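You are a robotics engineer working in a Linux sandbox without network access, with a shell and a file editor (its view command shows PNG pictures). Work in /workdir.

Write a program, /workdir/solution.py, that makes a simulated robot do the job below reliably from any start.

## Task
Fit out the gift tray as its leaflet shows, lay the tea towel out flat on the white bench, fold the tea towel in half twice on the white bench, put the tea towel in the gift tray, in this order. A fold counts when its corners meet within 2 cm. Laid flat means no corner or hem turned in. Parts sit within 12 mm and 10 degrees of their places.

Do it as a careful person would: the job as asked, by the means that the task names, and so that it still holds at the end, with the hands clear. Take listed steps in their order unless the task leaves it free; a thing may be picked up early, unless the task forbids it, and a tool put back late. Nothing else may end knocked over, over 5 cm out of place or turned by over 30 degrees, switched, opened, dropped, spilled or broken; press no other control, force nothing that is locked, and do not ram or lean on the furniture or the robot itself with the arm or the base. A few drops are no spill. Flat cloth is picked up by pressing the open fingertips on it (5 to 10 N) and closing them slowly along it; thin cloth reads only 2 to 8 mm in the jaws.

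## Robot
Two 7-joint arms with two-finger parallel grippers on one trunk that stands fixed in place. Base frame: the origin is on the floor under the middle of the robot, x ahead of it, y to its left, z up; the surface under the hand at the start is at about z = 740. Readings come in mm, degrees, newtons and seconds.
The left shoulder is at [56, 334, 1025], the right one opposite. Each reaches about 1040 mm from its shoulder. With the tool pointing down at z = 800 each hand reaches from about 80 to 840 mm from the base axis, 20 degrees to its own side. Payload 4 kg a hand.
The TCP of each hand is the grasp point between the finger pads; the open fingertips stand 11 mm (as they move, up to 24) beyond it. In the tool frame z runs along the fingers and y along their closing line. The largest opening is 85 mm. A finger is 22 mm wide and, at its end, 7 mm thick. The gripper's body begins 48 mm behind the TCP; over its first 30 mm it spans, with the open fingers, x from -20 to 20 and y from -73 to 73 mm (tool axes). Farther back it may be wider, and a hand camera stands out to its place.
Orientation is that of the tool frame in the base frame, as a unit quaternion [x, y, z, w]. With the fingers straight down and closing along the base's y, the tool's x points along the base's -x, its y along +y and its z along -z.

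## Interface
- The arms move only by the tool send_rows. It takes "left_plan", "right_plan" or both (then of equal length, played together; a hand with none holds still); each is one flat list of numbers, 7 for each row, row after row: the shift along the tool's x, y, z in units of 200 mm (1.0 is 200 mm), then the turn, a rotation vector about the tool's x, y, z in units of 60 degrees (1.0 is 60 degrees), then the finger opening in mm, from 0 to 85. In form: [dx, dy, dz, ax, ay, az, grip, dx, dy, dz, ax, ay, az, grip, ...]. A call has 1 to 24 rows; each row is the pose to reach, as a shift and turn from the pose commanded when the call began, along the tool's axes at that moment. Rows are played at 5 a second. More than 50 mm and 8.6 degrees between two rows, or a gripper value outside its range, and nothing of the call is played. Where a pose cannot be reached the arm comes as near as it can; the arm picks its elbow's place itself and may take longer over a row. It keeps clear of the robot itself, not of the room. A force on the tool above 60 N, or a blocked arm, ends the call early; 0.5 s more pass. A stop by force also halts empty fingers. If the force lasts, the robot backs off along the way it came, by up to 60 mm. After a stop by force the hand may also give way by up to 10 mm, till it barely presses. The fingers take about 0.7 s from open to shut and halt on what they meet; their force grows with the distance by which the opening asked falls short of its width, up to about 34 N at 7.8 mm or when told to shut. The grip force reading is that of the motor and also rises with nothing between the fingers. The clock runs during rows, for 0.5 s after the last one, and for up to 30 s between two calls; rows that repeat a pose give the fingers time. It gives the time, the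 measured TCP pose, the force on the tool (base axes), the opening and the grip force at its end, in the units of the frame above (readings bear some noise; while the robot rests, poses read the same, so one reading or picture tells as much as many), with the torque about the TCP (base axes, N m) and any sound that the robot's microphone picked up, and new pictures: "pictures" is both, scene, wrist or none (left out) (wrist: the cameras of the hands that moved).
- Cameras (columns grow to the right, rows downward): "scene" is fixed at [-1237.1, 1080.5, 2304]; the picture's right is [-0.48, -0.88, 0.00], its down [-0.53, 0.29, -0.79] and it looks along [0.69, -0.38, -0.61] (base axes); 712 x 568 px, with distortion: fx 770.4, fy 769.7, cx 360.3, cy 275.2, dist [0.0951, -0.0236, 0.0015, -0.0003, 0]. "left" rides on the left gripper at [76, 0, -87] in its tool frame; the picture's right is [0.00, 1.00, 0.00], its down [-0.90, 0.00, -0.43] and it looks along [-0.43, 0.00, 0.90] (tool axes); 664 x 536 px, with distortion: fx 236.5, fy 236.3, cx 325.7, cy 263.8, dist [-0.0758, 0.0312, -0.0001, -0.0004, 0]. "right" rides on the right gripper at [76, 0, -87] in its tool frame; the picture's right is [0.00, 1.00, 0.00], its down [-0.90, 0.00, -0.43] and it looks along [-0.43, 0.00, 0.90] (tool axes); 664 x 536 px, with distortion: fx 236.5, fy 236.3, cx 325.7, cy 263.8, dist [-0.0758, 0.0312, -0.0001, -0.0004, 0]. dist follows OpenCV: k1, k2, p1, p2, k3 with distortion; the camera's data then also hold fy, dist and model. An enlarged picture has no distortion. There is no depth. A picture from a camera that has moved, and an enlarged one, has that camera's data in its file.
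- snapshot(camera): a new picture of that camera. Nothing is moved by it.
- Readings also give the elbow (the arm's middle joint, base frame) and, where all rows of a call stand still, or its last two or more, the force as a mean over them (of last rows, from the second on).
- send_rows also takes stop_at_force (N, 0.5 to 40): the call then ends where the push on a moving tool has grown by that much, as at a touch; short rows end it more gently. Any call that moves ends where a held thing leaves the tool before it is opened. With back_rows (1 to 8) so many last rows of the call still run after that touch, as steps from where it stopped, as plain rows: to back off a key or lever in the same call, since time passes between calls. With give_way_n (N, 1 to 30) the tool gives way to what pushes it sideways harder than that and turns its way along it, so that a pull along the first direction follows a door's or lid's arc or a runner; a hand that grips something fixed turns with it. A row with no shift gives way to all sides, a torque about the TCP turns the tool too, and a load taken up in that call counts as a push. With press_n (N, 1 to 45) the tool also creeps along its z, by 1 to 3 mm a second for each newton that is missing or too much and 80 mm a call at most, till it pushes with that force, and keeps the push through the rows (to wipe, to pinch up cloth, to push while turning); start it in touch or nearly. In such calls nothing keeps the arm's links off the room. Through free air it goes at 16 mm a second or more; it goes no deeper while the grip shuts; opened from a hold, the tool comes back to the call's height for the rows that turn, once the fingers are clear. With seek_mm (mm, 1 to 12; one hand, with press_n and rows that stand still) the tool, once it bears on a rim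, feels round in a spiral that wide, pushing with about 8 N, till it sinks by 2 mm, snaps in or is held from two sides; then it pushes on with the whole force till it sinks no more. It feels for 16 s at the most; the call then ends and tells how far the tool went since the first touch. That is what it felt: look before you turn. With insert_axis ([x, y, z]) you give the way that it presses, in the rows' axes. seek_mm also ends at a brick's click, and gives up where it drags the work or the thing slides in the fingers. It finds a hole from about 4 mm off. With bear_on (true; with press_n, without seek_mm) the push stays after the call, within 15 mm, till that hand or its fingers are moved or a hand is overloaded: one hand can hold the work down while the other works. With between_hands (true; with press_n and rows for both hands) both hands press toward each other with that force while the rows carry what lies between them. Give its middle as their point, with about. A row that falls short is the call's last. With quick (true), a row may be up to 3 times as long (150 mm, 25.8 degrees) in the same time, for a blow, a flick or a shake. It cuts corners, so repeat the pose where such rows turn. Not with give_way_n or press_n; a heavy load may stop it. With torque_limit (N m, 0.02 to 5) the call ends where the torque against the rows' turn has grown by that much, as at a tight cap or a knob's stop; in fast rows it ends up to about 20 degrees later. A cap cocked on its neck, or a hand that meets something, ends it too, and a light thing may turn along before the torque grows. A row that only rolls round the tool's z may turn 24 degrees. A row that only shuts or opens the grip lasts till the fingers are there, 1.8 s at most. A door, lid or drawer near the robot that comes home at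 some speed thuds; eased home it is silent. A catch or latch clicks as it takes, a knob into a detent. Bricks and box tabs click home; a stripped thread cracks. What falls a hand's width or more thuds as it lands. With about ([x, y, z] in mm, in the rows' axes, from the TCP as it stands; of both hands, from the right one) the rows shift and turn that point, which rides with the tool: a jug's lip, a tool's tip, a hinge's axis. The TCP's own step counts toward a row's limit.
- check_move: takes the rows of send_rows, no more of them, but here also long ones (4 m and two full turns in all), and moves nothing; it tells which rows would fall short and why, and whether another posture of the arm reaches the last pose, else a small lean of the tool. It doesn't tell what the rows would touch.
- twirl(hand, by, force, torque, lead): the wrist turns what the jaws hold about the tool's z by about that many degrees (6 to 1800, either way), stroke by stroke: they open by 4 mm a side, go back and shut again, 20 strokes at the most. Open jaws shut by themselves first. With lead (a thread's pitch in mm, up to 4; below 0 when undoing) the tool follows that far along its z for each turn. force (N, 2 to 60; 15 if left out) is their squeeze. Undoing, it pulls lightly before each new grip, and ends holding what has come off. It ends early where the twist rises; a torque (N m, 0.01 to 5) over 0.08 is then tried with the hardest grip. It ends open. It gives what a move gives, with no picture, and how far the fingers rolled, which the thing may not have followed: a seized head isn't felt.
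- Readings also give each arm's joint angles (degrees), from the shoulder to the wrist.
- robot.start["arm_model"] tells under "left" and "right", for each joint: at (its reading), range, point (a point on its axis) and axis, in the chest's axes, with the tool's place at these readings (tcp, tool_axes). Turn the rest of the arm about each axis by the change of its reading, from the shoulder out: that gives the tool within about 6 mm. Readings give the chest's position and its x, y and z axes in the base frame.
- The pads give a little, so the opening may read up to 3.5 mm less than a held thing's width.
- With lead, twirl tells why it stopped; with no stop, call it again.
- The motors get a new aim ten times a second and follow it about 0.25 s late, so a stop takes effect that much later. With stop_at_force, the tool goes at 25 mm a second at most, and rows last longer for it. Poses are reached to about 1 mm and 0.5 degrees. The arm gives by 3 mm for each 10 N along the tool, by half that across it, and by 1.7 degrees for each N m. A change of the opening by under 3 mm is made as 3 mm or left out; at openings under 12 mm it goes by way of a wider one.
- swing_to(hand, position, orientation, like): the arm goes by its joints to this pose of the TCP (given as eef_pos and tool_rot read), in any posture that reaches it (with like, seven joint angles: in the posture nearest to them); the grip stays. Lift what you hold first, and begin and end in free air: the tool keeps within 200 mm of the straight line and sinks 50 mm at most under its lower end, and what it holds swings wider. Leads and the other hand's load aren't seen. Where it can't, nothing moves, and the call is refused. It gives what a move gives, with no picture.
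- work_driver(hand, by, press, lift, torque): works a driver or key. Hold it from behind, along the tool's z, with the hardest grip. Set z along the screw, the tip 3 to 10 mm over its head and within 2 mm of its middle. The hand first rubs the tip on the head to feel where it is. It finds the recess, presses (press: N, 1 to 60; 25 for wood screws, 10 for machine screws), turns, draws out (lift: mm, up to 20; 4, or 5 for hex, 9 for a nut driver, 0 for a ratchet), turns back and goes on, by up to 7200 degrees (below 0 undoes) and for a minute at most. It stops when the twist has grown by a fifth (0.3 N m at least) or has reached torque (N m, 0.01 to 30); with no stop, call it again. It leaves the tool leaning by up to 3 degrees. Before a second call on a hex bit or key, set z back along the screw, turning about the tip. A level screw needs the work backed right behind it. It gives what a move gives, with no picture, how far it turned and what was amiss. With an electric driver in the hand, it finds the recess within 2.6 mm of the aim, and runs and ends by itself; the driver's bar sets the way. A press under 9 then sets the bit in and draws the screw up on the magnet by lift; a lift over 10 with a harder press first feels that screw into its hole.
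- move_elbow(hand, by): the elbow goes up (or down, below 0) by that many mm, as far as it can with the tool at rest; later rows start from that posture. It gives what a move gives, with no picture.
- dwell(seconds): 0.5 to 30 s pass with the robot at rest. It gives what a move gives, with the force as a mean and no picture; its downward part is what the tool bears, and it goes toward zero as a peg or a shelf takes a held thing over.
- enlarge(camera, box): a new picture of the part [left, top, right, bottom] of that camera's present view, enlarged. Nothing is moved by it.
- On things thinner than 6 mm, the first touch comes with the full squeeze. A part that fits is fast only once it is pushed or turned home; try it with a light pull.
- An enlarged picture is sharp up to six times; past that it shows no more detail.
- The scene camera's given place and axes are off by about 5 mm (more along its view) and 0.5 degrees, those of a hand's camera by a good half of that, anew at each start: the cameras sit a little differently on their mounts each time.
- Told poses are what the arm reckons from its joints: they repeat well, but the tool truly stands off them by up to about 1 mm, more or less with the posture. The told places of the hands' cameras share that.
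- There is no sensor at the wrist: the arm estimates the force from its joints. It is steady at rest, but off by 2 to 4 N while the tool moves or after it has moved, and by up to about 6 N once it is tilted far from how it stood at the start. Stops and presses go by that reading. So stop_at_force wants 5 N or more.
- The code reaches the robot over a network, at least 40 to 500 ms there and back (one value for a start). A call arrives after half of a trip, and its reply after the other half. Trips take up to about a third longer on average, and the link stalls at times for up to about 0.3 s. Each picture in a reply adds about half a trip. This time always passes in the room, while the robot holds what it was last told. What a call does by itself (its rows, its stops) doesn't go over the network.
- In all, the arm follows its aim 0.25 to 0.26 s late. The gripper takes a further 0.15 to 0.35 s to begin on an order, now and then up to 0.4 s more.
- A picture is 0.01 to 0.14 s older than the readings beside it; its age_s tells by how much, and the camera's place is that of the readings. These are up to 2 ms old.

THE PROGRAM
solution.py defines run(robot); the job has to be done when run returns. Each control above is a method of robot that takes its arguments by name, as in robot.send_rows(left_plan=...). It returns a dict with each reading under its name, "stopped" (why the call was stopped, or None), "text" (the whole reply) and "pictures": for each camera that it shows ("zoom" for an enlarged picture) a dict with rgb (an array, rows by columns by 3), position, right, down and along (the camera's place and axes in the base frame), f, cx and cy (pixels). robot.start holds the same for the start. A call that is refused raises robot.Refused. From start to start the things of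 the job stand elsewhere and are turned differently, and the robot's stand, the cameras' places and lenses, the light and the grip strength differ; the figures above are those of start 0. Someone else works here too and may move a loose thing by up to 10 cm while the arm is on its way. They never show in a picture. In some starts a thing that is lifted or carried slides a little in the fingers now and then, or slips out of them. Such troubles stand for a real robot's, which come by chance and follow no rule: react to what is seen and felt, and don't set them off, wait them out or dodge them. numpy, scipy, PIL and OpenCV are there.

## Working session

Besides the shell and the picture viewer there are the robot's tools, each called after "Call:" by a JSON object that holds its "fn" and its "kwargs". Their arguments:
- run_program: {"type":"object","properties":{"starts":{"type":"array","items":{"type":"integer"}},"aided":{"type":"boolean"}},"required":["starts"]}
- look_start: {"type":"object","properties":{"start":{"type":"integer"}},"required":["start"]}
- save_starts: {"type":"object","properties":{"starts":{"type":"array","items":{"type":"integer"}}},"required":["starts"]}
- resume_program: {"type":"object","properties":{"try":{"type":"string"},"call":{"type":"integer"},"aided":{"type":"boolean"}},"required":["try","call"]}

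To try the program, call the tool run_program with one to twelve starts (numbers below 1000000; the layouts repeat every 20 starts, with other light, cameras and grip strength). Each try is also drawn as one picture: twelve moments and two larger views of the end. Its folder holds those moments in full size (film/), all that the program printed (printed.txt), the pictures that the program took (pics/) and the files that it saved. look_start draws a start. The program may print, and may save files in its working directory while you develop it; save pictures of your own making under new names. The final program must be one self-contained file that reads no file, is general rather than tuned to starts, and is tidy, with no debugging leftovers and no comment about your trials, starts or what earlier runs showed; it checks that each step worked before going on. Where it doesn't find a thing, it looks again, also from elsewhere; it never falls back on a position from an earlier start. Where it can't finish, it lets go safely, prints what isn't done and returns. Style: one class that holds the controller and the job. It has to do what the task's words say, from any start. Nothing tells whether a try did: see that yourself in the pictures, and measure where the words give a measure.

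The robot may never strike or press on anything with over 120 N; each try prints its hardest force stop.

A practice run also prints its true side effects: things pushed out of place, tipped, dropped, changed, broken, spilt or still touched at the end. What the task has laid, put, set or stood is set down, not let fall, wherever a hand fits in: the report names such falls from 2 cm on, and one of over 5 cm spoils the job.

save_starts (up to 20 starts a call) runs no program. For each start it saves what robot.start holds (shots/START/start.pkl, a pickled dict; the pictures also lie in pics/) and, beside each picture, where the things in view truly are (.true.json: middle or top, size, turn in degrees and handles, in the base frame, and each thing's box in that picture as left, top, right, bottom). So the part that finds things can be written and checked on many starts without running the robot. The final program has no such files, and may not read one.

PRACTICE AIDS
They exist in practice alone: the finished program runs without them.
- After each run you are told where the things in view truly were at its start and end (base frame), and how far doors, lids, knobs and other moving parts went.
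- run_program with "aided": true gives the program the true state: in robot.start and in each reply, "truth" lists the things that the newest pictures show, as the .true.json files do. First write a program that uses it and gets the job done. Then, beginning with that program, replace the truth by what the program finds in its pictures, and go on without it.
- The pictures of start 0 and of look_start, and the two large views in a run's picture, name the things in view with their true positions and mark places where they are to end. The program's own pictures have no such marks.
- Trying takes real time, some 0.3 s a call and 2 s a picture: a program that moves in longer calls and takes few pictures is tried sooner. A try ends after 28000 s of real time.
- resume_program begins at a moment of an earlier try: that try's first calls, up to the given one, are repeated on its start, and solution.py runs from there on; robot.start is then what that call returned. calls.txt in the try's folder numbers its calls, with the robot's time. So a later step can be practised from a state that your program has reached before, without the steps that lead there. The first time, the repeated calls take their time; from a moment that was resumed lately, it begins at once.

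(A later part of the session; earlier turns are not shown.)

```bash
cd /workdir; cat dev/p/3towel.py | head -520
```

```text
    # The towel's room on the bench

    def spot(self, x, y, height=0.0):
        """A place given from the bench's near edge and from the tray's side."""
        return vec(self.edge + x, self.side + y, BENCH + height)

    def over(self, hand):
        return self.tip(hand) - self.spot(0, 0)

    def depth(self, y):
        """How far it is from the near edge to the leaflet's foot."""
        return np.polyval(self.foot, np.clip(y, 20, 370))

    def measure_bench(self):
        """Finds the tray's side, the bench's near edge and the parts board."""
        self.view_tray()
        self.side = max(self.in_tray(x, TRAY / 2 + 3, 0)[1] for x in (-TRAY / 2, TRAY / 2))
        pic = self.view((self.tray[0], self.side + 300), 1200)
        places = raster((self.tray[0] - 150, self.side + 220), (170, 200), 1)
        lightness = np.median(np.nan_to_num(tints(pic, places, BENCH)[..., 2], nan=-2), axis=1)
        self.edge = places[np.argmax(lightness > np.percentile(lightness, 70) - 0.25), 0, 0]
        places = raster(self.spot(200, 450)[:2], (170, 200), 2)
        tint = tints(pic, places, BENCH + 6, 1)
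        board = ndimage.binary_opening((tint[..., 2] < -0.55) & (tint[..., 0] < 0) & (tint[..., 1] > 0.02), iterations=3)
        self.board = places[board][:, 1].min(initial=self.side + 500) - self.side
        self.foot = vec(0, 365)

    def measure_leaflet(self, pic, cloth):
        """Finds the line where the leaflet meets the bench, beside what the towel hides of it."""
        places = raster(self.spot(330, 190)[:2], (130, 200), 2)
        groove = ndimage.gaussian_filter1d(tints(pic, places, BENCH)[..., 2], 1.0, axis=0, order=2)
        hidden = cKDTree(cloth).query(places, distance_upper_bound=10)[0] < 10
        slants, lines = straight_edge(np.where(hidden, 0.1, np.nan_to_num(groove).clip(0, 0.012) / 0.012))
        best = np.argmax(lines.max(1))
        row = np.argmax(lines[best] > 0.7 * lines.max())
        if lines.max() > 0.88 * self.groove:
            self.foot, self.groove = vec(slants[best], 200 + 2 * row - 190 * slants[best]), max(self.groove, lines.max())

    def make_room(self):
        """Nudges back the end of the leaflet that leaves too little room for the flat towel."""
        y = 70 if self.foot[0] > 0 else 330
        start = self.spot(self.depth(y) - 30, y, 14)
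        self.go('left', (*pose(start + 90 * UP, 180, -28), 0), pose(start, 180, -28), rest=1)
        self.go('left', self.shifted('left', vec(25 + min(332 - self.depth(y), 48), 0, 0)), step=8, stop_at_force=15)
        self.go('left', self.shifted('left', vec(-25, 0, 15)), self.shifted('left', vec(-25, 0, 100)))

    def on_bench(self, places):
        return (places[..., 0] < self.edge + self.depth(places[..., 1] - self.side) + 4) & (places[..., 1] > self.side + 2)

    def look(self, hand='left', leaflet=False):
        """Looks down on the bench for the towel: the places that it covers, its stripes and its butterflies."""
        if hand == 'left' and not self.holding('right'):
            self.park('right')
        for x, y, z in ((235, 225, 1180), (200, 150, 1200)):
            pic = self.view(self.spot(x, y - 70 * (hand == 'right'))[:2], z - 40 * (hand == 'right'), 180, BROAD, hand)
            places = raster(self.spot(210, 300)[:2], (210, 297), 1.5)
            for again in (True, False)[not leaflet:]:
                towel = towel_in(pic, places, self.on_bench(places))
                if again and len(towel[0]):
                    self.measure_leaflet(pic, towel[0])
            if len(towel[0]):
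                return towel
        raise Stuck("the tea towel isn't on the bench")

    def off_leaflet(self, at, axes, opening=0):
        x, y, z = (at + hull(opening) @ axes.T - self.spot(0, 0)).T
        behind_tray = self.tray[0] - self.edge + TRAY / 2 + 45
        return np.all(z > 2 * (x - np.maximum(self.depth(y), behind_tray * (y < 0))))

    def clear(self, at, axes, opening):
        """Whether the hand has its fingertips over the bench and keeps off the tray, the leaflet and the parts board."""
        x, y, z = (at + hull(opening) @ axes.T - self.spot(0, 0)).T
        tray = (y < 0) & (np.abs(x + self.edge - self.tray[0]) < TRAY / 2 + 12)
        tops = np.max([50 * tray, 10 * (y > self.board - 2), 28 * (y > self.board + 25)], axis=0)
        return x[:4].min() > -6 and not np.any((tops > 0) & (z < tops)) and self.off_leaflet(at, axes, opening)

    # Handling cloth

    def bear(self, ways, **options):
        """Moves hands that hold the cloth."""
        if not self.move(ways, **options) or not all(map(self.holding, ways)):
            raise Stuck("the tea towel was lost on the way")

    def hold(self, ways, **options):
        """Takes the cloth through each hand's (x, y, height, yaw) waypoints."""
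        self.bear({hand: [reaching(hand, self.spot(*point[:3]), point[3]) for point in way] for hand, way in ways.items()}, **options)

    def line(self):
        """Where the middle of the line from the right hand to the left one is, and its bearing."""
        return vec((self.over('left') + self.over('right'))[:2] / 2, bearing(self.tip('left') - self.tip('right')))

    def take_line(self, roll=0):
        """Notes how far apart the hands are and how they stand to the line between them, but for that roll."""
        self.span = self.apart()
        self.stance = {hand: turned(vec(-roll, 0, 0)) @ turned(-self.line()[2] * UP) @ self.axes[hand] for hand in HANDS}

    def line_ways(self, way):
        """Each hand's poses that take the line through (x, y, bearing, height, roll) waypoints; the hands turn and roll with it."""
        ways = {hand: [] for hand in HANDS}
        for x, y, angle, height, roll in way:
            for hand in HANDS:
                axes = turned(angle * UP) @ turned(vec(roll, 0, 0)) @ self.stance[hand]
                tip = self.spot(*(vec(x, y) + SIDE[hand] * self.span / 2 * heading(angle)), height)
                ways[hand].append(eased(hand, tip - TIP * axes[:, 2], axes, free=self.off_leaflet))
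            # Where the wrists come too near to each other, the one that has more room leans away.
            lack = 165 - np.linalg.norm(np.subtract(*[at - HAND * axes[:, 2] for at, axes in (ways[hand][-1] for hand in HANDS)]))
            leaning = {hand: tilted(*ways[hand][-1], SIDE[hand] * max(0, lack) / 5.8 * vec(heading(angle + 90), 0)) for hand in HANDS}
            hand = min(HANDS, key=lambda hand: strain(hand, *leaning[hand]) + 15 * (not self.off_leaflet(*leaning[hand])))
            ways[hand][-1] = leaning[hand]
        return ways

    def carry_line(self, way):
        self.bear(self.line_ways(way), step=25, rest=1)

    def touching(self, hand, place, yaws, opening=50, lean=0):
        """Pose with both open fingertips just over place, as near to that lean as arm and room allow; None if there is none."""
        for yaw in yaws:
            for angle in sorted(range(-34, 35, 2), key=lambda angle: abs(angle - lean)):
                at, axes = pose(vec(place, BENCH + 2 + 11 * abs(heading(angle)[1])), yaw, angle)
                if strain(hand, at, axes, 704) < 2 and abs(twist(hand, at, axes)) < 135 and self.clear(at, axes, opening):
                    return at, axes, opening

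    def at_corner(self, hand, corner, slants=(0,), insets=(38, 57)):
        """Pose for pinching up a corner with the fingers closing along its first hem, or at a slant to it; else None."""
        point, closing, ridge = corner
        yaw = wrapped(ridge, 180 + bearing(point - SHOULDER[hand][:2]), 180)
        for slant in slants:
            for inset in insets:
                touch = self.touching(hand, point + inset * heading(closing) + STRIPE * heading(ridge), yaw + slant + vec(0, 180))
                if touch:
                    return touch

    def press(self, poses, force):
        """Sets each hand's fingertips down at its pose."""
        if not all(poses.values()):
            raise Stuck("the tea towel lies out of reach")
        middle = np.mean([at for at, _, _ in poses.values()], axis=0)
        aside = {hand: 25 * unit(at - middle) * (np.linalg.norm(at - middle) < 115) for hand, (at, _, _) in poses.items()}
        if not self.move({hand: [(at + 75 * UP + aside[hand], axes, opening), (at - 6 * axes[:, 2], axes)]
                          for hand, (at, axes, opening) in poses.items()}):
            raise Stuck("the hands don't get down to the bench")
        self.play({hand: [self.shifted(hand, 0)] * 7 for hand in poses}, press_n=force)
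        self.yaw.update({hand: bearing(self.axes[hand][:, 1]) - 90 for hand in poses})

    def stroke(self, poses, drags, force=5):
        """Drags what lies under each hand's pose along the bench."""
        self.press(poses, force)
        count = 3 + int(max(map(np.linalg.norm, drags.values())) / 8)
        self.play({hand: [self.shifted(hand, vec(min(1, k / count) * vec(drags[hand]), 0)) for k in range(1, count + 2)] for hand in poses},
                  press_n=force)
        self.move({hand: [self.shifted(hand, 90 * UP)] for hand in poses})

    def nip(self, hands, force=8):
        """Closes the pressed fingers on the cloth and lifts it a little; tells which hands have missed it."""
        self.play({hand: [self.shifted(hand, 0, self.grip[hand] * share) for share in (0.8, 0.6, 0.4, 0.2, 0, 0)] for hand in hands}, press_n=force)
        self.play({hand: [self.shifted(hand, height * UP) for height in (2.5, 2.5, 2.5, 8, 16, 25)] for hand in hands})
        return [hand for hand in hands if not self.holding(hand)]

    def pinch(self, poses, force=8):
        """Pinches up the cloth under each hand's pose."""
        for _ in range(2):
            self.press(poses, force)
            poses = {hand: poses[hand] for hand in self.nip(poses, force)}
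            if not poses:
                return
        raise Stuck("the tea towel wasn't pinched up")

    def pinch_corners(self, corners):
        self.pinch({hand: self.at_corner(hand, corner, (0, 30, -30, 60, -60)) for hand, corner in corners.items()})

    def open_fingers(self, hands, opening):
        """Opens the fingers without their digging into what lies below."""
        self.play({hand: [self.shifted(hand, UP * share * opening / 2 * abs(self.axes[hand][2, 1]), opening) for share in (0.5, 1, 1)]
                   for hand in hands})

    def release(self, *hands):
        self.open_fingers(hands, 42)
        ways = {hand: [self.shifted(hand, height * UP) for height in (15, 90)] for hand in hands}
        if not self.move(ways):
            self.move({hand: way[1:] for hand, way in ways.items()})

    def put_down(self):
        """Sets down in the middle of the towel's room whatever the hands still hold, and takes them away."""
        hands = list(filter(self.holding, HANDS))[:1 + (self.apart() > 240)]
        self.move({hand: [self.shifted(hand, 0, 0 if hand in hands else 42)] * 2
                   + [self.shifted(hand, UP * max(0, 130 - self.over(hand)[2]))] for hand in HANDS})
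        for hand in HANDS:
            if hand not in hands and self.axes[hand][2, 2] > -0.4:
                self.go(hand, self.shifted(hand, 150 * UP))
                self.swing(hand, *self.abreast(hand, 270))
            if hand not in hands and (hand == 'right' or hands):
                self.park(hand)
        if hands:
            half = min(self.apart() / 2, 130) * (len(hands) - 1)
            self.move({hand: [self.abreast(hand, half, 220)] for hand in hands})
            self.move({hand: [reaching(hand, self.spot(190, 220 + SIDE[hand] * half, height), FACING[hand]) for height in (480, 30)]
                       for hand in hands})
            self.release(*hands)

    def apart(self):
        return np.linalg.norm(self.tip('left') - self.tip('right'))

    def stretch(self, most):
        """Draws the hands apart till the cloth between them is taut; tells how far apart they may be."""
        middle, line = (self.tip('left') + self.tip('right')) / 2, unit(self.tip('left') - self.tip('right'))
        pulls, span = [], self.apart()
        while True:
            pulls.append((vec(self.reply['right_wrist_force']) - self.reply['left_wrist_force']) @ line / 2)
            if pulls[-1] - min(pulls) > 2.7 or span > most or not all(map(self.holding, HANDS)):
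                return span - 7
            span += 8
            self.move({hand: [self.shifted(hand, middle + SIDE[hand] * span / 2 * line - self.tip(hand))] for hand in HANDS}, rest=1)

    def draw_pair(self, way, y, span, **options):
        """Takes the middle of the line between the hands through (x, height) waypoints."""
        self.hold({hand: [(x, y + SIDE[hand] * span / 2, height, self.yaw[hand]) for x, height in way] for hand in HANDS}, **options)

    def settle(self):
        self.read(self.robot.dwell(seconds=1.5))

    # Getting hold of a long hem

    def abreast(self, hand, out=140, y=275):
        return reaching(hand, vec(480, y + SIDE[hand] * out, 1280), FACING[hand])

    def lift_heap(self, cloth, stripes):
        """Pinches up with the left hand the sharpest corner that it can get at, or else any part of the towel."""
        corners = [(point, *hems[::order]) for point, *hems in tips(cloth, stripes) for order in (1, -1)
                   if point[0] < self.edge + min(self.depth(point[1] - self.side) - 25, 270)]
        inner = cloth[np.argsort(np.linalg.norm(cloth - self.spot(165, 230)[:2], axis=1))[::300]]
        corners += [(point - (STRIPE, 38), 90, 0) for point in inner]
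        self.pinch_corners({'left': next((corner for corner in corners if self.at_corner('left', corner)), corners[0])})
        self.hold({'left': [(*self.over('left')[:2], 100, self.yaw['left'])]})

    def lowest_point(self, holder):
        """Brings the hanging towel's lowest point to the height of the other hand's camera and finds it from two sides."""
        hand, (place, way, _, asides) = OTHER[holder], HANGING[holder]
        eyes, points = [], []
        for _ in range(10):
            eye = vec(place + asides[0] * heading(way + 90) - 280 * heading(way), EYE - CAMERA[0])
            self.go(hand, level(eye, way, CAMERA[2]), rest=2)
            if not self.holding(holder):
                break
            pic = self.picture(hand)
            point = hanging_tip(pic, place, way, asides[0] - 15 if hand == 'right' else 140)
            rise = min(-60 if point is None else 45 if point[2] < EYE + 8 else EYE + 30 - point[2], HIGHEST - self.tip(holder)[2])
            if point is None or abs(rise) > 20 and not points:
                eyes, points = [], []
                self.go(holder, self.shifted(holder, rise * UP), step=25)
                continue
            eyes, points, asides = eyes[-1:] + [pic['position']], points[-1:] + [point], asides[::-1]
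            if len(points) == 2 and np.linalg.norm(crossing(eyes, points)[:2] - place) < 150:
                return crossing(eyes, points)
        raise Stuck("the hanging tea towel's lowest corner wasn't seen")
< truncated lines 256-262 >
...lder][:2]) - 90 * SIDE[holder], 0, 75 * SIDE[holder])
        if holder == 'left':
            self.go(holder, hang)
        else:
            self.swing(holder, *hang, (49, 15, 0, 50, 0, 40, 90))
        self.settle()
        for _ in range(3):
            corner = self.lowest_point(holder) + 20 * UP
            self.go(hand, level(corner - 45 * UP, way, 60), level(corner - 25 * UP, way, 10), level(corner, way, -4), step=25, rest=1)
            self.play({hand: [self.shifted(hand, 0, 0)] * 5})
            if self.holding(hand):
                length = np.linalg.norm(self.at['left'] - self.at['right'])
                self.move({hand: [self.abreast(hand, np.clip(length / 2 - 5, 90, 140))] for hand in HANDS})
                return length
            self.go(hand, self.shifted(hand, -40 * (UP + self.axes[hand][:, 2]), 85))
        raise Stuck("the hanging tea towel's lowest corner wasn't gripped")

    def take_diagonal(self):
        """Goes hand after hand to the lowest corner till the hands hold opposite corners; tells how far these are apart."""
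        holder = 'left'
        for count in range(5):
            length = self.take_lowest(holder, HIGHEST if count else 1450)
            if not self.holding(OTHER[holder]):
                break
            if length > 470 - 8 * count and self.holding(holder):
                return length
            self.play({holder: [self.shifted(holder, 0, 48)] * 4})
            holder = OTHER[holder]
        raise Stuck("opposite corners of the tea towel weren't found")

    def take_hem(self, span):
        """Lays the towel down doubled along its diagonal and gets hold of both ends of the long hem that lies on top."""
        far, self.yaw = min(370, self.depth(200), self.depth(370)) - 5, dict(FACING)
        self.draw_pair([(far, 310)], 35 + span / 2, span - 10, rest=2)
        span = self.stretch(500)
        self.draw_pair([(far, 268), (far - 60, 235), (90, 60)], 35 + span / 2, span, step=28)
        self.hold({'left': [(70, 35 + span, 40, FACING['left'])], 'right': [(70, 35, 14, FACING['right'])]})
        self.release('right')
        cloth, stripes, _ = self.look('right', leaflet=True)
        if sum(extent(stripe) ** 2 * np.sign(np.subtract(*ends(stripe))[0]) for stripe in stripes[:4]) < 0:
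            self.pinch_corners({'right': outermost(cloth, stripes, -30)})
            return
        self.pinch_corners({'right': outermost(cloth, stripes, -100)})
        self.release('left')
        cloth = cloth[cloth[:, 1] < self.side + self.board]
        self.pinch_corners({'left': outermost(cloth[cloth[:, 0] >= min(self.edge + 135, cloth[:, 0].max())], stripes, 30)})

    # Laying the towel out

    def lay_by_hem(self, way):
        """Lets the towel hang from its held hem and lays it down, away from the robot (way 1) or toward it (-1)."""
        room, middle = min(self.depth(0), self.depth(TOWEL[1]), 365), min(self.board + 19, 500) / 2
        turn = 90 - self.line()[2]
        lifts = {hand: (*self.over(hand)[:2], 70, self.yaw[hand]) for hand in HANDS}
        for hand in HANDS:
            if self.yaw[hand] != FACING[hand]:
                askew = wrapped(self.yaw[hand] + turn + 5 * way * SIDE[hand], 0, 180)
                self.yaw[hand] += turn - askew * (abs(askew) < 55)
        start, span = -16 if way > 0 else room - 5, min(self.apart() - 5, 395)
        self.hold({hand: [lifts[hand], (170, middle + SIDE[hand] * span / 2, 375, self.yaw[hand])] for hand in HANDS}, rest=2)
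        span = self.stretch(420)
        self.draw_pair([(start, 338)], middle, span, step=28)
        self.settle()
        if way < 0:
            end, path = 50, [(start, 310), (start - 70, 265), (85, 60)]
        else:
            # The free hem goes down past the bench's edge, so that it is drawn up onto the bench and can't turn in.
            end = min(room - 6, 335) - STRIPE
            path = [(start, 255), (start + 70, 240), (end - 35, 60)]
        self.draw_pair(path, middle, span, step=28)
        self.set_down({hand: vec(end, middle + SIDE[hand] * span / 2) for hand in HANDS}, way)

    def set_down(self, places, way):
        """Sets the held hem down backward and inward, so that its corners trail out, and drags it on to the places."""
        self.hold({hand: [(*(place - (14 * way, 0)), 45, self.yaw[hand])] for hand, place in places.items()}, step=28)
        poses = {hand: self.touching(hand, self.spot(*place)[:2] - (0, 9 * SIDE[hand]), [self.yaw[hand]], 40) for hand, place in places.items()}
        if all(poses.values()) and self.move({hand: [(at - 3 * axes[:, 2] - (28 * way, 17 * SIDE[hand], 0), axes)]
                                              for hand, (at, axes, _) in poses.items()}, step=12):
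            self.play({hand: [self.shifted(hand, share * vec(28 * way, 43 * SIDE[hand], 0), opening) for share, opening in zip(
                (0, 0, 0, 0.15, 0.32, 0.5, 0.68, 0.85, 1, 1), (0, 0, 14, 28, 42, 42, 42, 42, 42, 42))] for hand in HANDS}, press_n=4)
        self.release(*HANDS)

    def smooth(self, cloth, hem, ways):
        """Strokes the corners of a long hem outward along those ways, to draw out the pleats that the fingers have left."""
        poses, drags = {}, {}
        for (hand, (point, along, across)), way in zip(hem_corners(cloth, hem)[0].items(), ways):
            outward = np.sign(hem[:, 0].mean() - cloth[:, 0].mean()), SIDE[hand]
            drags[hand] = outward * np.where(way * outward > 3, way * outward + 3, 1)
            goals = (self.touching(hand, point + inset * heading(along) + STRIPE * heading(across) + share * drags[hand],
                                   [wrapped(across, 180, 180), 180], 0) for share in (1, 0.6) for inset in (12, 24, 36))
            goal = next(filter(None, goals), None)
            poses[hand] = goal and (goal[0] - vec(drags[hand], 0), *goal[1:])
        self.stroke(poses, drags)

    def shake_out(self):
        """Works each hand's fingers over the bench, in case that the towel has caught on them."""
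        for hand in HANDS:
            self.park(OTHER[hand])
            over = [reaching(hand, self.spot(240, 220, height), 180) for height in (430, 120)]
            self.go(hand, self.shifted(hand, UP * max(0, 430 - self.over(hand)[2])), *over)
            self.play({hand: [self.shifted(hand, 0, opening) for opening in np.repeat((12, 50, 12, 36), 5)]})
            self.go(hand, over[0])

    def unfurl(self):
        """Gets the towel that hangs from the left hand by a long hem, and lays it down."""
        self.go('left', self.abreast('left'))
        self.take_hem(self.take_diagonal())
        self.lay_by_hem(-1)

    def find_towel(self, leaflet):
        try:
            return self.look(leaflet=leaflet)
        except Stuck:
            self.shake_out()
            self.fetch()
            return self.look(leaflet=leaflet)

    def stroke_out(self, cloth, hems, strokes):
        """Smooths a hem whose corners lie face up but astray, unless that has stopped helping; tells whether it did."""
        ways = [astray(*hems), astray(*hems[::-1])]
        misses = [np.linalg.norm(way, axis=1).max() for way in ways]
        faults = [miss + flaw(cloth, hem) for miss, hem in zip(misses, hems)]
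        for k in np.argsort(faults)[::-1]:
            helps = len(strokes) < 6 and all(faults[k] < was - 4 for hem, was in strokes if hem == k)
            if helps and faults[k] > 14 and max(misses) < 58 and faults[1 - k] < 60 and corner_gap(cloth, hems[k]) < 12:
                strokes.append((k, faults[k]))
                self.smooth(cloth, hems[k], ways[k])
                return True
            if faults[k] > 35:
                break
        return False

    def lay_again(self, cloth, hems, lays):
        """Takes the towel by a long hem, rather the far one, and lays it down anew; tells whether a hem was fit for that."""
        for hem in hems[:2 * (len(lays) < 8)]:
            corners, beyond = hem_corners(cloth, hem)
            way = -1 if beyond else 1
            insets = (57, 38) if 7 < corner_gap(cloth, hem) or lays[-1:] == [way] else (38, 57)
            poses = {hand: self.at_corner(hand, corners[hand], insets=insets) for hand in HANDS}
            if flaw(cloth, hem) < 37 + 10 * way and lays[-3:].count(way) < 2 + (way > 0) and all(poses.values()):
                lays.append(way)
                self.pinch(poses)
                self.lay_by_hem(way)
                return True
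        return False

    def spread(self):
        """Lays the towel out flat; gives its stripes, the far one first, and its butterflies."""
        lays, strokes, squared, nudged = [], [], 0, False
        for count in range(70):
            if self.reply['t'] > 1.2 * PATIENCE:
                break
            cloth, stripes, marks = self.find_towel(count < 2 or nudged)
            hems = sorted((stripe for stripe in stripes[:2] if extent(stripe) > 280), key=lambda stripe: -stripe[:, 0].mean())
            laid = len(hems) == 2 and abs(bearing(np.subtract(*ends(max(hems, key=extent)))) - 90) < 10
            if laid and lies_square(hems):
                if max(*(flaw(cloth, hem) for hem in hems), narrowing(hems).max() - 4) < np.interp(squared, (0, 3, 10, 20), (5, 8, 8.5, 12)):
                    return hems, marks
                squared += 1
            nudged = count > 0 and not self.room_made and min(self.depth(0), self.depth(TOWEL[1])) < 318
            if nudged:
                self.room_made, self.groove = True, 0.4
                self.make_room()
                continue
            try:
                if laid and self.stroke_out(cloth, hems, strokes):
                    continue
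                strokes.clear()
                if not self.lay_again(cloth, hems, lays):
                    lays.clear()
                    self.lift_heap(cloth, stripes)
                    self.unfurl()
            except Stuck as trouble:
                self.note(trouble)
                self.put_down()
        raise Stuck("the tea towel isn't laid flat")

    # Folding the towel and putting it away

    def look_in_tray(self):
        """Looks for the towel in the tray's wide bay, where it has to lie clear of the divider."""
        pic, local, axes = self.view_tray(), raster((0, -32), (138, 108), 1.5), (heading(self.skew), heading(self.skew + 90))
        inside = (np.abs(local) < TRAY / 2 - 2).all(-1) & (local[..., 1] < SLOT - 3)
        cloth, stripes, _ = towel_in(pic, self.tray + local @ axes, inside, TRAY_FLOOR + 6, 0.145)
        if not len(cloth) or np.sum((cloth - self.tray) @ axes[1] > SLOT - 6) > 20 or not self.divider_shows(pic):
            raise Stuck("the tea towel doesn't lie flat in the gift tray")
        return cloth, stripes

    def bring_in_reach(self, corners, marks):
        """Draws the flat towel toward the tray till the right hand can pinch its middle; tells where its corners then count."""
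        middles = corners.mean(1)
        way = next((way for way in range(0, 130, 10) if self.touching('right', middles[1] - (0, way - 8), [180])), 0)
        if not way:
            return corners
        inside = self.edge + vec(75, self.depth(200) - 65)
        self.stroke({hand: self.touching(hand, (np.clip(x, *inside), y - 45), [270], 30) for hand, (x, y) in zip(HANDS, middles)},
                    {hand: (0, -way - 14) for hand in HANDS}, 8)
        return followed(corners, marks, self.look()[2])

    def lay_folded(self, x, hang):
        """Lets the towel hang by that much from the held line, and trails it onto the bench with the fold toward the tray."""
        self.carry_line([(x, 330, 0, hang + 35, 60), (x, 410, 0, hang + 18, 70)])
        self.settle()
        self.carry_line([(x, 295, 0, hang - 22, 65), (x, FOLD + 40, 0, 25, 50), (x, FOLD, 0, 9, 50)])

    def fold_once(self, corners, marks):
        """Lifts the flat towel by the middles of its long hems and lays it down doubled, the fold toward the tray."""
        corners = self.bring_in_reach(corners, marks)
        yaw = bearing((corners[:, 0] - corners[:, 1]).sum(0)) + 90
        self.pinch({hand: self.touching(hand, middle, [yaw]) for hand, middle in zip(HANDS, corners.mean(1))}, 11)
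        self.take_line()
        self.carry_line([(*self.line(), 60, 22)])
        self.span = max(self.span, self.stretch(self.span + 10))
        x = min(172, self.depth(100) - 166, self.depth(370) - 166)
        self.lay_folded(x, 200)
        self.open_fingers(HANDS, 31)
        self.move(self.line_ways([(x, FOLD - 22, 0, 40, 48), (x, FOLD - 22, 0, 140, 25)]))

    def doubled(self):
        """Checks the first fold by its outline; gives the places that the towel covers."""
        cloth = self.look()[0]
        cloth = cloth[cloth[:, 1] > self.side + 24]
        _, size, _, gap = oblong(cloth)
        if not (-12 < size[0] - DOUBLED[0] < self.leeway - 8.5 and -8 < size[1] - DOUBLED[1] < self.leeway - 8 and gap < 25):
            raise Stuck("the doubled tea towel's corners don't meet")
        return cloth

    def pinch_doubled(self, cloth):
        """Pinches up the doubled towel at the ends of its middle line, till both layers come along alike at the hems."""
        middle, _, turn, _ = oblong(cloth)
        out = heading(turn + 90)
        along = (cloth[np.abs((cloth - middle) @ heading(turn)) < 25] - middle) @ out
        hem, fold = middle + np.percentile(along, 99.7) * out, middle + np.percentile(along, 0.3) * out
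        poses = {'right': self.touching('right', fold + 10 * out, [270 + turn])}
        for count, (opening, inset, force) in enumerate(self.pinches()):
            touch = self.touching('left', hem - inset * out, [270 + turn], opening, 18)
            self.pinch(dict(poses, left=touch), force)
            if self.alike(count, turn):
                return self.take_line()
            # Opened wide under a light press, the fingers stroke both layers flat again.
            self.go('left', (touch[0] - 3 * touch[1][:, 2], touch[1]))
            self.play({'left': [self.shifted('left', 0, gap) for gap in vec(0, 0, np.linspace(0, 85, 8), 85, 85)]}, press_n=7)
            self.go('left', self.shifted('left', 30 * UP))
            poses = {}
        raise Stuck("the doubled tea towel's layers don't come along alike")

    def pinches(self):
        return [(40, 20, 11), (46, 18, 14)] * 4

    def alike(self, count, turn):
        drawn, laps = pinched_layers(self.picture('left'), self.tip('left')[:2], turn)
        return max(*laps, drawn.sum() - 38) < 9.5 + count / 2 and 2.95 - count / 12 < self.width('left') < 7.5

    def fold_again(self):
        """Turns the doubled towel, held by its middle line, lays it down folded and opens the fingers round the new fold."""
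        start, x = self.line(), np.clip(self.depth(200) - 190, 135, 200)
        self.carry_line([(*(start + share * ((x, 110, 0) - start)), 190, 25 * share) for share in np.linspace(0, 1, 7)])
        self.lay_folded(x, 150)
        self.work_upper_fingers((14, 28, 42, 42, 42))
```

Call:
{"fn": "run_program", "kwargs": {"starts": [120,121,122,123,124,125,126,127,129,130,135,136], "aided": true}}

```text
start 120: the program ran to its end; ended at 1870 s after 831 calls; force stops 0; side effects: gt towel is still touched; picture: runs/059_start120/film.png
truly, at the start (base frame, mm): purple card divider middle [435.0, 565.0, 767.0], turned -90.0 degrees; pink notelet box middle [294.0, 671.0, 767.0], turned 38.0 degrees; blue seal box middle [546.0, 678.0, 767.0], turned -105.0 degrees; yellow peg box middle [435.0, 655.0, 767.0], turned 71.0 degrees; tea towel middle [421.0, 298.0, 757.0], its own corners [[379.0, 374.0, 741.0], [311.0, 245.0, 741.0], [547.0, 250.0, 741.0], [455.0, 422.0, 741.0]], 27% lying open; white bench top [630.0, 230.0, 740.0], turned -90.0 degrees; gift tray top [430.0, -112.0, 744.0], turned -90.0 degrees; gift tray middle [430.0, -80.0, 755.0], turned -90.0 degrees; gift set leaflet middle [752.0, 215.0, 873.0], turned -77.0 degrees; gift parts board middle [435.0, 610.0, 748.0], turned -90.0 degrees
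truly, at the end (base frame, mm): purple card divider middle [430.0, -11.0, 765.0], turned -90.0 degrees; pink notelet box middle [506.0, 22.0, 765.0], turned 89.0 degrees; blue seal box middle [413.0, 23.0, 765.0], turned -91.0 degrees; yellow peg box middle [341.0, 23.0, 765.0], turned 89.0 degrees; tea towel middle [343.0, 293.0, 744.0], its own corners [[302.0, 65.0, 753.0], [313.0, 481.0, 762.0], [447.0, 527.0, 741.0], [495.0, 102.0, 756.0]], 72% lying open; white bench top [630.0, 230.0, 740.0], turned -90.0 degrees; gift tray top [430.0, -113.0, 744.0], turned -90.0 degrees; gift parts board middle [435.0, 610.0, 748.0], turned -90.0 degrees; gift tray middle [430.0, -81.0, 755.0], turned -90.0 degrees

start 121: the program ran to its end; ended at 1611 s after 715 calls; force stops 0; side effects: none; picture: runs/059_start121/film.png
truly, at the start (base frame, mm): purple card divider middle [385.0, 515.0, 767.0], turned -90.0 degrees; pink notelet box middle [223.0, 636.0, 766.0], turned 0.0 degrees; blue seal box middle [555.0, 630.0, 766.0], turned -89.0 degrees; yellow peg box middle [328.0, 617.0, 767.0], turned 101.0 degrees; tea towel middle [463.0, 239.0, 758.0], its own corners [[431.0, 316.0, 741.0], [356.0, 193.0, 741.0], [577.0, 201.0, 764.0], [492.0, 347.0, 741.0]], 26% lying open; white bench top [580.0, 180.0, 740.0], turned -90.0 degrees; gift tray top [380.0, -162.0, 744.0], turned -90.0 degrees; gift tray middle [380.0, -130.0, 755.0], turned -90.0 degrees; gift set leaflet middle [674.0, 243.0, 873.0], turned -102.0 degrees; gift parts board middle [385.0, 560.0, 748.0], turned -90.0 degrees
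truly, at the end (base frame, mm): purple card divider middle [382.0, -61.0, 765.0], turned -90.0 degrees; pink notelet box middle [459.0, -28.0, 765.0], turned -91.0 degrees; blue seal box middle [366.0, -28.0, 765.0], turned -90.0 degrees; yellow peg box middle [293.0, -27.0, 765.0], turned 90.0 degrees; tea towel middle [334.0, 258.0, 764.0], its own corners [[361.0, 258.0, 746.0], [378.0, 228.0, 761.0], [395.0, 187.0, 744.0], [331.0, 260.0, 749.0]], 18% lying open; white bench top [580.0, 180.0, 740.0], turned -90.0 degrees; gift tray top [382.0, -163.0, 744.0], turned -90.0 degrees; gift tray middle [382.0, -132.0, 755.0], turned -90.0 degrees; gift parts board middle [385.0, 560.0, 748.0], turned -90.0 degrees

start 122: the program ran to its end; ended at 1824 s after 815 calls; force stops 0; side effects: gt towel is still touched; picture: runs/059_start122/film.png
truly, at the start (base frame, mm): purple card divider middle [387.0, 601.0, 767.0], turned -92.0 degrees; pink notelet box middle [252.0, 705.0, 767.0], turned -6.0 degrees; blue seal box middle [545.0, 704.0, 767.0], turned 108.0 degrees; yellow peg box middle [338.0, 694.0, 767.0], turned -23.0 degrees; tea towel middle [399.0, 358.0, 757.0], its own corners [[361.0, 432.0, 741.0], [284.0, 304.0, 741.0], [514.0, 323.0, 741.0], [405.0, 466.0, 741.0]], 27% lying open; white bench top [580.0, 280.0, 740.0], turned -90.0 degrees; gift tray top [380.0, -62.0, 744.0], turned -90.0 degrees; gift tray middle [380.0, -30.0, 755.0], turned -90.0 degrees; gift set leaflet middle [657.0, 279.0, 873.0], turned -89.0 degrees; gift parts board middle [389.0, 646.0, 748.0], turned -92.0 degrees
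truly, at the end (base frame, mm): purple card divider middle [379.0, 37.0, 765.0], turned -89.0 degrees; pink notelet box middle [455.0, 70.0, 765.0], turned -88.0 degrees; blue seal box middle [362.0, 70.0, 765.0], turned 94.0 degrees; yellow peg box middle [289.0, 69.0, 765.0], turned -89.0 degrees; tea towel middle [555.0, 287.0, 1247.0], its own corners [[587.0, 320.0, 1098.0], [566.0, 305.0, 1458.0], [561.0, 353.0, 1232.0], [485.0, 259.0, 1035.0]], 11% lying open; white bench top [580.0, 280.0, 740.0], turned -90.0 degrees; gift tray top [381.0, -66.0, 744.0], turned -89.0 degrees; gift set leaflet middle [657.0, 279.0, 873.0], turned -89.0 degrees; dispenser leaflet middle [884.0, 280.0, 1533.0], turned -90.0 degrees; gift tray middle [380.0, -34.0, 755.0], turned -89.0 degrees

start 123: the program ran to its end; ended at 1708 s after 686 calls; force stops 0; side effects: gt towel is still touched; picture: runs/059_start123/film.png
truly, at the start (base frame, mm): purple card divider middle [390.0, 653.0, 767.0], turned -90.0 degrees; pink notelet box middle [252.0, 717.0, 767.0], turned -72.0 degrees; blue seal box middle [549.0, 777.0, 766.0], turned 9.0 degrees; yellow peg box middle [455.0, 711.0, 767.0], turned -50.0 degrees; tea towel middle [476.0, 426.0, 760.0], its own corners [[461.0, 511.0, 741.0], [356.0, 417.0, 741.0], [591.0, 390.0, 754.0], [513.0, 546.0, 756.0]], 27% lying open; white bench top [580.0, 330.0, 740.0], turned -90.0 degrees; gift tray top [380.0, -12.0, 744.0], turned -90.0 degrees; gift tray middle [380.0, 20.0, 755.0], turned -90.0 degrees; gift parts board middle [390.0, 698.0, 748.0], turned -90.0 degrees; gift set leaflet middle [683.0, 383.0, 873.0], turned -98.0 degrees
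truly, at the end (base frame, mm): purple card divider middle [380.0, 91.0, 765.0], turned -90.0 degrees; pink notelet box middle [457.0, 126.0, 765.0], turned -91.0 degrees; blue seal box middle [363.0, 127.0, 765.0], turned 90.0 degrees; yellow peg box middle [290.0, 125.0, 765.0], turned -90.0 degrees; tea towel middle [280.0, 405.0, 744.0], its own corners [[377.0, 635.0, 756.0], [445.0, 216.0, 741.0], [266.0, 180.0, 741.0], [240.0, 588.0, 752.0]], 71% lying open; white bench top [580.0, 330.0, 740.0], turned -90.0 degrees; gift tray top [381.0, -11.0, 744.0], turned -90.0 degrees; gift parts board middle [390.0, 698.0, 748.0], turned -90.0 degrees; gift tray middle [381.0, 20.0, 755.0], turned -90.0 degrees

start 124: the program ran to its end; ended at 1740 s after 721 calls; force stops 0; side effects: gt towel is still touched; picture: runs/059_start124/film.png
truly, at the start (base frame, mm): purple card divider middle [420.0, 568.0, 767.0], turned -93.0 degrees; pink notelet box middle [322.0, 677.0, 767.0], turned -20.0 degrees; blue seal box middle [567.0, 686.0, 766.0], turned 140.0 degrees; yellow peg box middle [436.0, 644.0, 767.0], turned -93.0 degrees; tea towel middle [547.0, 297.0, 761.0], its own corners [[534.0, 381.0, 741.0], [440.0, 273.0, 741.0], [644.0, 228.0, 780.0], [614.0, 407.0, 743.0]], 26% lying open; white bench top [630.0, 230.0, 740.0], turned -90.0 degrees; gift tray top [430.0, -112.0, 744.0], turned -90.0 degrees; gift tray middle [430.0, -80.0, 755.0], turned -90.0 degrees; gift set leaflet middle [716.0, 154.0, 873.0], turned -95.0 degrees; gift parts board middle [423.0, 612.0, 748.0], turned -93.0 degrees
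truly, at the end (base frame, mm): purple card divider middle [429.0, -12.0, 765.0], turned -90.0 degrees; pink notelet box middle [505.0, 22.0, 765.0], turned -90.0 degrees; blue seal box middle [412.0, 23.0, 765.0], turned 90.0 degrees; yellow peg box middle [337.0, 23.0, 765.0], turned -90.0 degrees; tea towel middle [405.0, 271.0, 746.0], its own corners [[541.0, 378.0, 743.0], [543.0, 366.0, 742.0], [289.0, 389.0, 741.0], [259.0, 363.0, 749.0]], 45% lying open; white bench top [630.0, 230.0, 740.0], turned -90.0 degrees; gift tray top [428.0, -114.0, 744.0], turned -90.0 degrees; gift parts board middle [423.0, 612.0, 748.0], turned -93.0 degrees; gift tray middle [428.0, -82.0, 755.0], turned -90.0 degrees; gift set leaflet middle [716.0, 154.0, 873.0], turned -95.0 degrees

start 125: the program ran to its end; ended at 1769 s after 811 calls; force stops 0; side effects: gt towel is still touched; picture: runs/059_start125/film.png
truly, at the start (base frame, mm): purple card divider middle [486.0, 558.0, 767.0], turned -89.0 degrees; pink notelet box middle [344.0, 643.0, 767.0], turned -121.0 degrees; blue seal box middle [580.0, 651.0, 767.0], turned -179.0 degrees; yellow peg box middle [497.0, 635.0, 767.0], turned -89.0 degrees; tea towel middle [596.0, 299.0, 759.0], its own corners [[564.0, 374.0, 741.0], [488.0, 252.0, 741.0], [711.0, 248.0, 745.0], [645.0, 415.0, 741.0]], 26% lying open; white bench top [680.0, 230.0, 740.0], turned -90.0 degrees; gift tray top [480.0, -112.0, 744.0], turned -90.0 degrees; gift tray middle [480.0, -80.0, 755.0], turned -90.0 degrees; gift set leaflet middle [805.0, 221.0, 873.0], turned -99.0 degrees; gift parts board middle [485.0, 603.0, 748.0], turned -89.0 degrees
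truly, at the end (base frame, mm): purple card divider middle [480.0, -11.0, 765.0], turned -90.0 degrees; pink notelet box middle [556.0, 23.0, 765.0], turned -89.0 degrees; blue seal box middle [463.0, 23.0, 765.0], turned -89.0 degrees; yellow peg box middle [388.0, 23.0, 765.0], turned -87.0 degrees; tea towel middle [466.0, 305.0, 742.0], its own corners [[312.0, 88.0, 744.0], [327.0, 466.0, 742.0], [614.0, 529.0, 742.0], [607.0, 116.0, 741.0]], 94% lying open; white bench top [680.0, 230.0, 740.0], turned -90.0 degrees; gift tray top [480.0, -113.0, 744.0], turned -90.0 degrees; gift parts board middle [485.0, 603.0, 748.0], turned -89.0 degrees; gift tray middle [480.0, -81.0, 755.0], turned -90.0 degrees

start 126: the program ran to its end; ended at 1687 s after 772 calls; force stops 0; side effects: gt towel is still touched; picture: runs/059_start126/film.png
truly, at the start (base frame, mm): purple card divider middle [385.0, 515.0, 767.0], turned -90.0 degrees; pink notelet box middle [256.0, 636.0, 766.0], turned 66.0 degrees; blue seal box middle [500.0, 592.0, 767.0], turned -90.0 degrees; yellow peg box middle [397.0, 592.0, 767.0], turned -90.0 degrees; tea towel middle [479.0, 261.0, 760.0], its own corners [[459.0, 340.0, 741.0], [364.0, 233.0, 741.0], [579.0, 192.0, 757.0], [516.0, 361.0, 741.0]], 24% lying open; white bench top [580.0, 180.0, 740.0], turned -90.0 degrees; gift tray top [380.0, -162.0, 744.0], turned -90.0 degrees; gift set leaflet middle [681.0, 163.0, 873.0], turned -74.0 degrees; gift tray middle [380.0, -130.0, 755.0], turned -90.0 degrees; gift parts board middle [385.0, 560.0, 748.0], turned -90.0 degrees
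truly, at the end (base frame, mm): purple card divider middle [384.0, -61.0, 765.0], turned -89.0 degrees; pink notelet box middle [460.0, -25.0, 765.0], turned 91.0 degrees; blue seal box middle [367.0, -28.0, 765.0], turned -89.0 degrees; yellow peg box middle [293.0, -29.0, 765.0], turned -92.0 degrees; tea towel middle [246.0, 264.0, 766.0], its own corners [[364.0, 379.0, 749.0], [266.0, 68.0, 741.0], [332.0, 179.0, 741.0], [241.0, 441.0, 820.0]], 42% lying open; white bench top [580.0, 180.0, 740.0], turned -90.0 degrees; gift tray top [386.0, -163.0, 744.0], turned -89.0 degrees; gift parts board middle [383.0, 568.0, 748.0], turned -92.0 degrees; gift tray middle [385.0, -131.0, 755.0], turned -89.0 degrees

start 127: the program ran to its end; ended at 1494 s after 671 calls; force stops 0; side effects: gt towel is still touched; picture: runs/059_start127/film.png
truly, at the start (base frame, mm): purple card divider middle [385.0, 515.0, 767.0], turned -90.0 degrees; pink notelet box middle [257.0, 634.0, 767.0], turned 38.0 degrees; blue seal box middle [543.0, 641.0, 766.0], turned 116.0 degrees; yellow peg box middle [397.0, 592.0, 767.0], turned -90.0 degrees; tea towel middle [511.0, 217.0, 761.0], its own corners [[491.0, 306.0, 741.0], [403.0, 190.0, 741.0], [574.0, 176.0, 791.0], [546.0, 328.0, 743.0]], 22% lying open; gift tray top [380.0, -162.0, 744.0], turned -90.0 degrees; gift tray middle [380.0, -130.0, 755.0], turned -90.0 degrees; gift set leaflet middle [665.0, 109.0, 873.0], turned -90.0 degrees; gift parts board middle [385.0, 560.0, 748.0], turned -90.0 degrees
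truly, at the end (base frame, mm): purple card divider middle [382.0, -60.0, 765.0], turned -90.0 degrees; pink notelet box middle [460.0, -26.0, 765.0], turned 90.0 degrees; blue seal box middle [367.0, -25.0, 765.0], turned 90.0 degrees; yellow peg box middle [293.0, -25.0, 765.0], turned -88.0 degrees; tea towel middle [458.0, 310.0, 1254.0], its own corners [[445.0, 299.0, 1108.0], [426.0, 310.0, 1117.0], [471.0, 160.0, 1293.0], [477.0, 168.0, 1284.0]], 11% lying open; white bench top [580.0, 180.0, 740.0], turned -90.0 degrees; gift tray top [382.0, -162.0, 744.0], turned -90.0 degrees

start 129: the program ran to its end; ended at 1881 s after 761 calls; force stops 0; side effects: gt towel is still touched; picture: runs/059_start129/film.png
truly, at the start (base frame, mm): purple card divider middle [387.0, 651.0, 767.0], turned -92.0 degrees; pink notelet box middle [267.0, 740.0, 767.0], turned 8.0 degrees; blue seal box middle [505.0, 750.0, 767.0], turned -120.0 degrees; yellow peg box middle [366.0, 705.0, 767.0], turned -166.0 degrees; tea towel middle [412.0, 384.0, 754.0], its own corners [[371.0, 464.0, 741.0], [300.0, 344.0, 741.0], [546.0, 329.0, 741.0], [460.0, 511.0, 745.0]], 31% lying open; white bench top [580.0, 330.0, 740.0], turned -90.0 degrees; gift tray top [380.0, -12.0, 744.0], turned -90.0 degrees; gift tray middle [380.0, 20.0, 755.0], turned -90.0 degrees; gift set leaflet middle [658.0, 377.0, 873.0], turned -98.0 degrees; gift parts board middle [388.0, 696.0, 748.0], turned -92.0 degrees
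truly, at the end (base frame, mm): purple card divider middle [379.0, 89.0, 765.0], turned -90.0 degrees; pink notelet box middle [455.0, 124.0, 765.0], turned 90.0 degrees; blue seal box middle [362.0, 124.0, 765.0], turned -89.0 degrees; yellow peg box middle [289.0, 123.0, 765.0], turned -89.0 degrees; tea towel middle [148.0, 393.0, 957.0], its own corners [[199.0, 243.0, 1055.0], [184.0, 578.0, 1061.0], [161.0, 595.0, 802.0], [148.0, 227.0, 834.0]], 16% lying open; white bench top [580.0, 330.0, 740.0], turned -90.0 degrees; gift tray top [379.0, -13.0, 744.0], turned -90.0 degrees; gift parts board middle [388.0, 696.0, 748.0], turned -92.0 degrees

start 130: the program ran to its end; ended at 1780 s after 796 calls; force stops 0; side effects: gt towel is still touched; picture: runs/059_start130/film.png
truly, at the start (base frame, mm): purple card divider middle [410.0, 594.0, 767.0], turned -82.0 degrees; pink notelet box middle [257.0, 692.0, 767.0], turned -99.0 degrees; blue seal box middle [546.0, 733.0, 767.0], turned 144.0 degrees; yellow peg box middle [440.0, 702.0, 767.0], turned 73.0 degrees; tea towel middle [505.0, 337.0, 764.0], its own corners [[480.0, 414.0, 741.0], [396.0, 299.0, 741.0], [609.0, 277.0, 808.0], [537.0, 457.0, 754.0]], 23% lying open; white bench top [580.0, 280.0, 740.0], turned -90.0 degrees; gift tray top [380.0, -62.0, 744.0], turned -90.0 degrees; gift tray middle [380.0, -30.0, 755.0], turned -90.0 degrees; gift set leaflet middle [669.0, 288.0, 873.0], turned -78.0 degrees; gift parts board middle [403.0, 638.0, 748.0], turned -82.0 degrees
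truly, at the end (base frame, mm): purple card divider middle [388.0, 40.0, 765.0], turned -91.0 degrees; pink notelet box middle [465.0, 73.0, 765.0], turned -90.0 degrees; blue seal box middle [372.0, 75.0, 765.0], turned 89.0 degrees; yellow peg box middle [297.0, 75.0, 765.0], turned 89.0 degrees; tea towel middle [355.0, 329.0, 745.0], its own corners [[487.0, 429.0, 743.0], [499.0, 427.0, 746.0], [219.0, 438.0, 743.0], [231.0, 407.0, 755.0]], 44% lying open; white bench top [580.0, 280.0, 740.0], turned -90.0 degrees; gift tray top [387.0, -62.0, 744.0], turned -91.0 degrees; gift parts board middle [403.0, 640.0, 748.0], turned -82.0 degrees; gift tray middle [387.0, -30.0, 755.0], turned -91.0 degrees; gift set leaflet middle [669.0, 288.0, 873.0], turned -78.0 degrees

start 135: the program ran to its end; ended at 2005 s after 838 calls; force stops 0; side effects: gt towel is still touched; picture: runs/059_start135/film.png
truly, at the start (base frame, mm): purple card divider middle [506.0, 669.0, 767.0], turned -90.0 degrees; pink notelet box middle [375.0, 786.0, 767.0], turned 163.0 degrees; blue seal box middle [608.0, 724.0, 767.0], turned -176.0 degrees; yellow peg box middle [518.0, 746.0, 767.0], turned -90.0 degrees; tea towel middle [489.0, 369.0, 759.0], its own corners [[449.0, 442.0, 741.0], [381.0, 313.0, 741.0], [602.0, 341.0, 787.0], [515.0, 497.0, 741.0]], 26% lying open; gift tray top [480.0, -12.0, 744.0], turned -90.0 degrees; gift tray middle [480.0, 20.0, 755.0], turned -90.0 degrees; gift parts board middle [506.0, 714.0, 748.0], turned -90.0 degrees
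truly, at the end (base frame, mm): purple card divider middle [481.0, 91.0, 765.0], turned -90.0 degrees; pink notelet box middle [559.0, 127.0, 765.0], turned 90.0 degrees; blue seal box middle [466.0, 127.0, 765.0], turned -90.0 degrees; yellow peg box middle [392.0, 127.0, 765.0], turned -91.0 degrees; tea towel middle [620.0, 420.0, 997.0], its own corners [[613.0, 156.0, 1065.0], [617.0, 488.0, 845.0], [601.0, 673.0, 1088.0], [633.0, 357.0, 847.0]], 17% lying open; white bench top [680.0, 330.0, 740.0], turned -90.0 degrees; gift tray top [481.0, -11.0, 744.0], turned -90.0 degrees; gift set leaflet middle [725.0, 404.0, 873.0], turned -93.0 degrees; gift parts board middle [504.0, 722.0, 748.0], turned -92.0 degrees; gift tray middle [481.0, 21.0, 755.0], turned -90.0 degrees

start 136: the program ran to its end; ended at 1946 s after 823 calls; force stops 1, the hardest at 60 N; side effects: gt towel is still touched; picture: runs/059_start136/film.png
truly, at the start (base frame, mm): purple card divider middle [435.0, 615.0, 767.0], turned -90.0 degrees; pink notelet box middle [276.0, 703.0, 767.0], turned 21.0 degrees; blue seal box middle [567.0, 671.0, 767.0], turned -117.0 degrees; yellow peg box middle [453.0, 716.0, 767.0], turned 135.0 degrees; tea towel middle [518.0, 319.0, 766.0], its own corners [[494.0, 393.0, 741.0], [421.0, 271.0, 741.0], [613.0, 277.0, 836.0], [558.0, 425.0, 741.0]], 23% lying open; gift tray top [430.0, -62.0, 744.0], turned -90.0 degrees; gift set leaflet middle [660.0, 360.0, 873.0], turned -91.0 degrees; gift tray middle [430.0, -30.0, 755.0], turned -90.0 degrees; gift parts board middle [435.0, 660.0, 748.0], turned -90.0 degrees
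truly, at the end (base frame, mm): purple card divider middle [430.0, 40.0, 765.0], turned -90.0 degrees; pink notelet box middle [508.0, 74.0, 765.0], turned 89.0 degrees; blue seal box middle [415.0, 74.0, 765.0], turned -90.0 degrees; yellow peg box middle [340.0, 74.0, 765.0], turned 89.0 degrees; tea towel middle [553.0, 278.0, 1284.0], its own corners [[519.0, 310.0, 1534.0], [495.0, 245.0, 1152.0], [551.0, 317.0, 1042.0], [504.0, 316.0, 1272.0]], 8% lying open; gift tray top [430.0, -63.0, 744.0], turned -90.0 degrees; gift set leaflet middle [666.0, 362.0, 873.0], turned -90.0 degrees; dispenser leaflet middle [934.0, 280.0, 1533.0], turned -90.0 degrees
```

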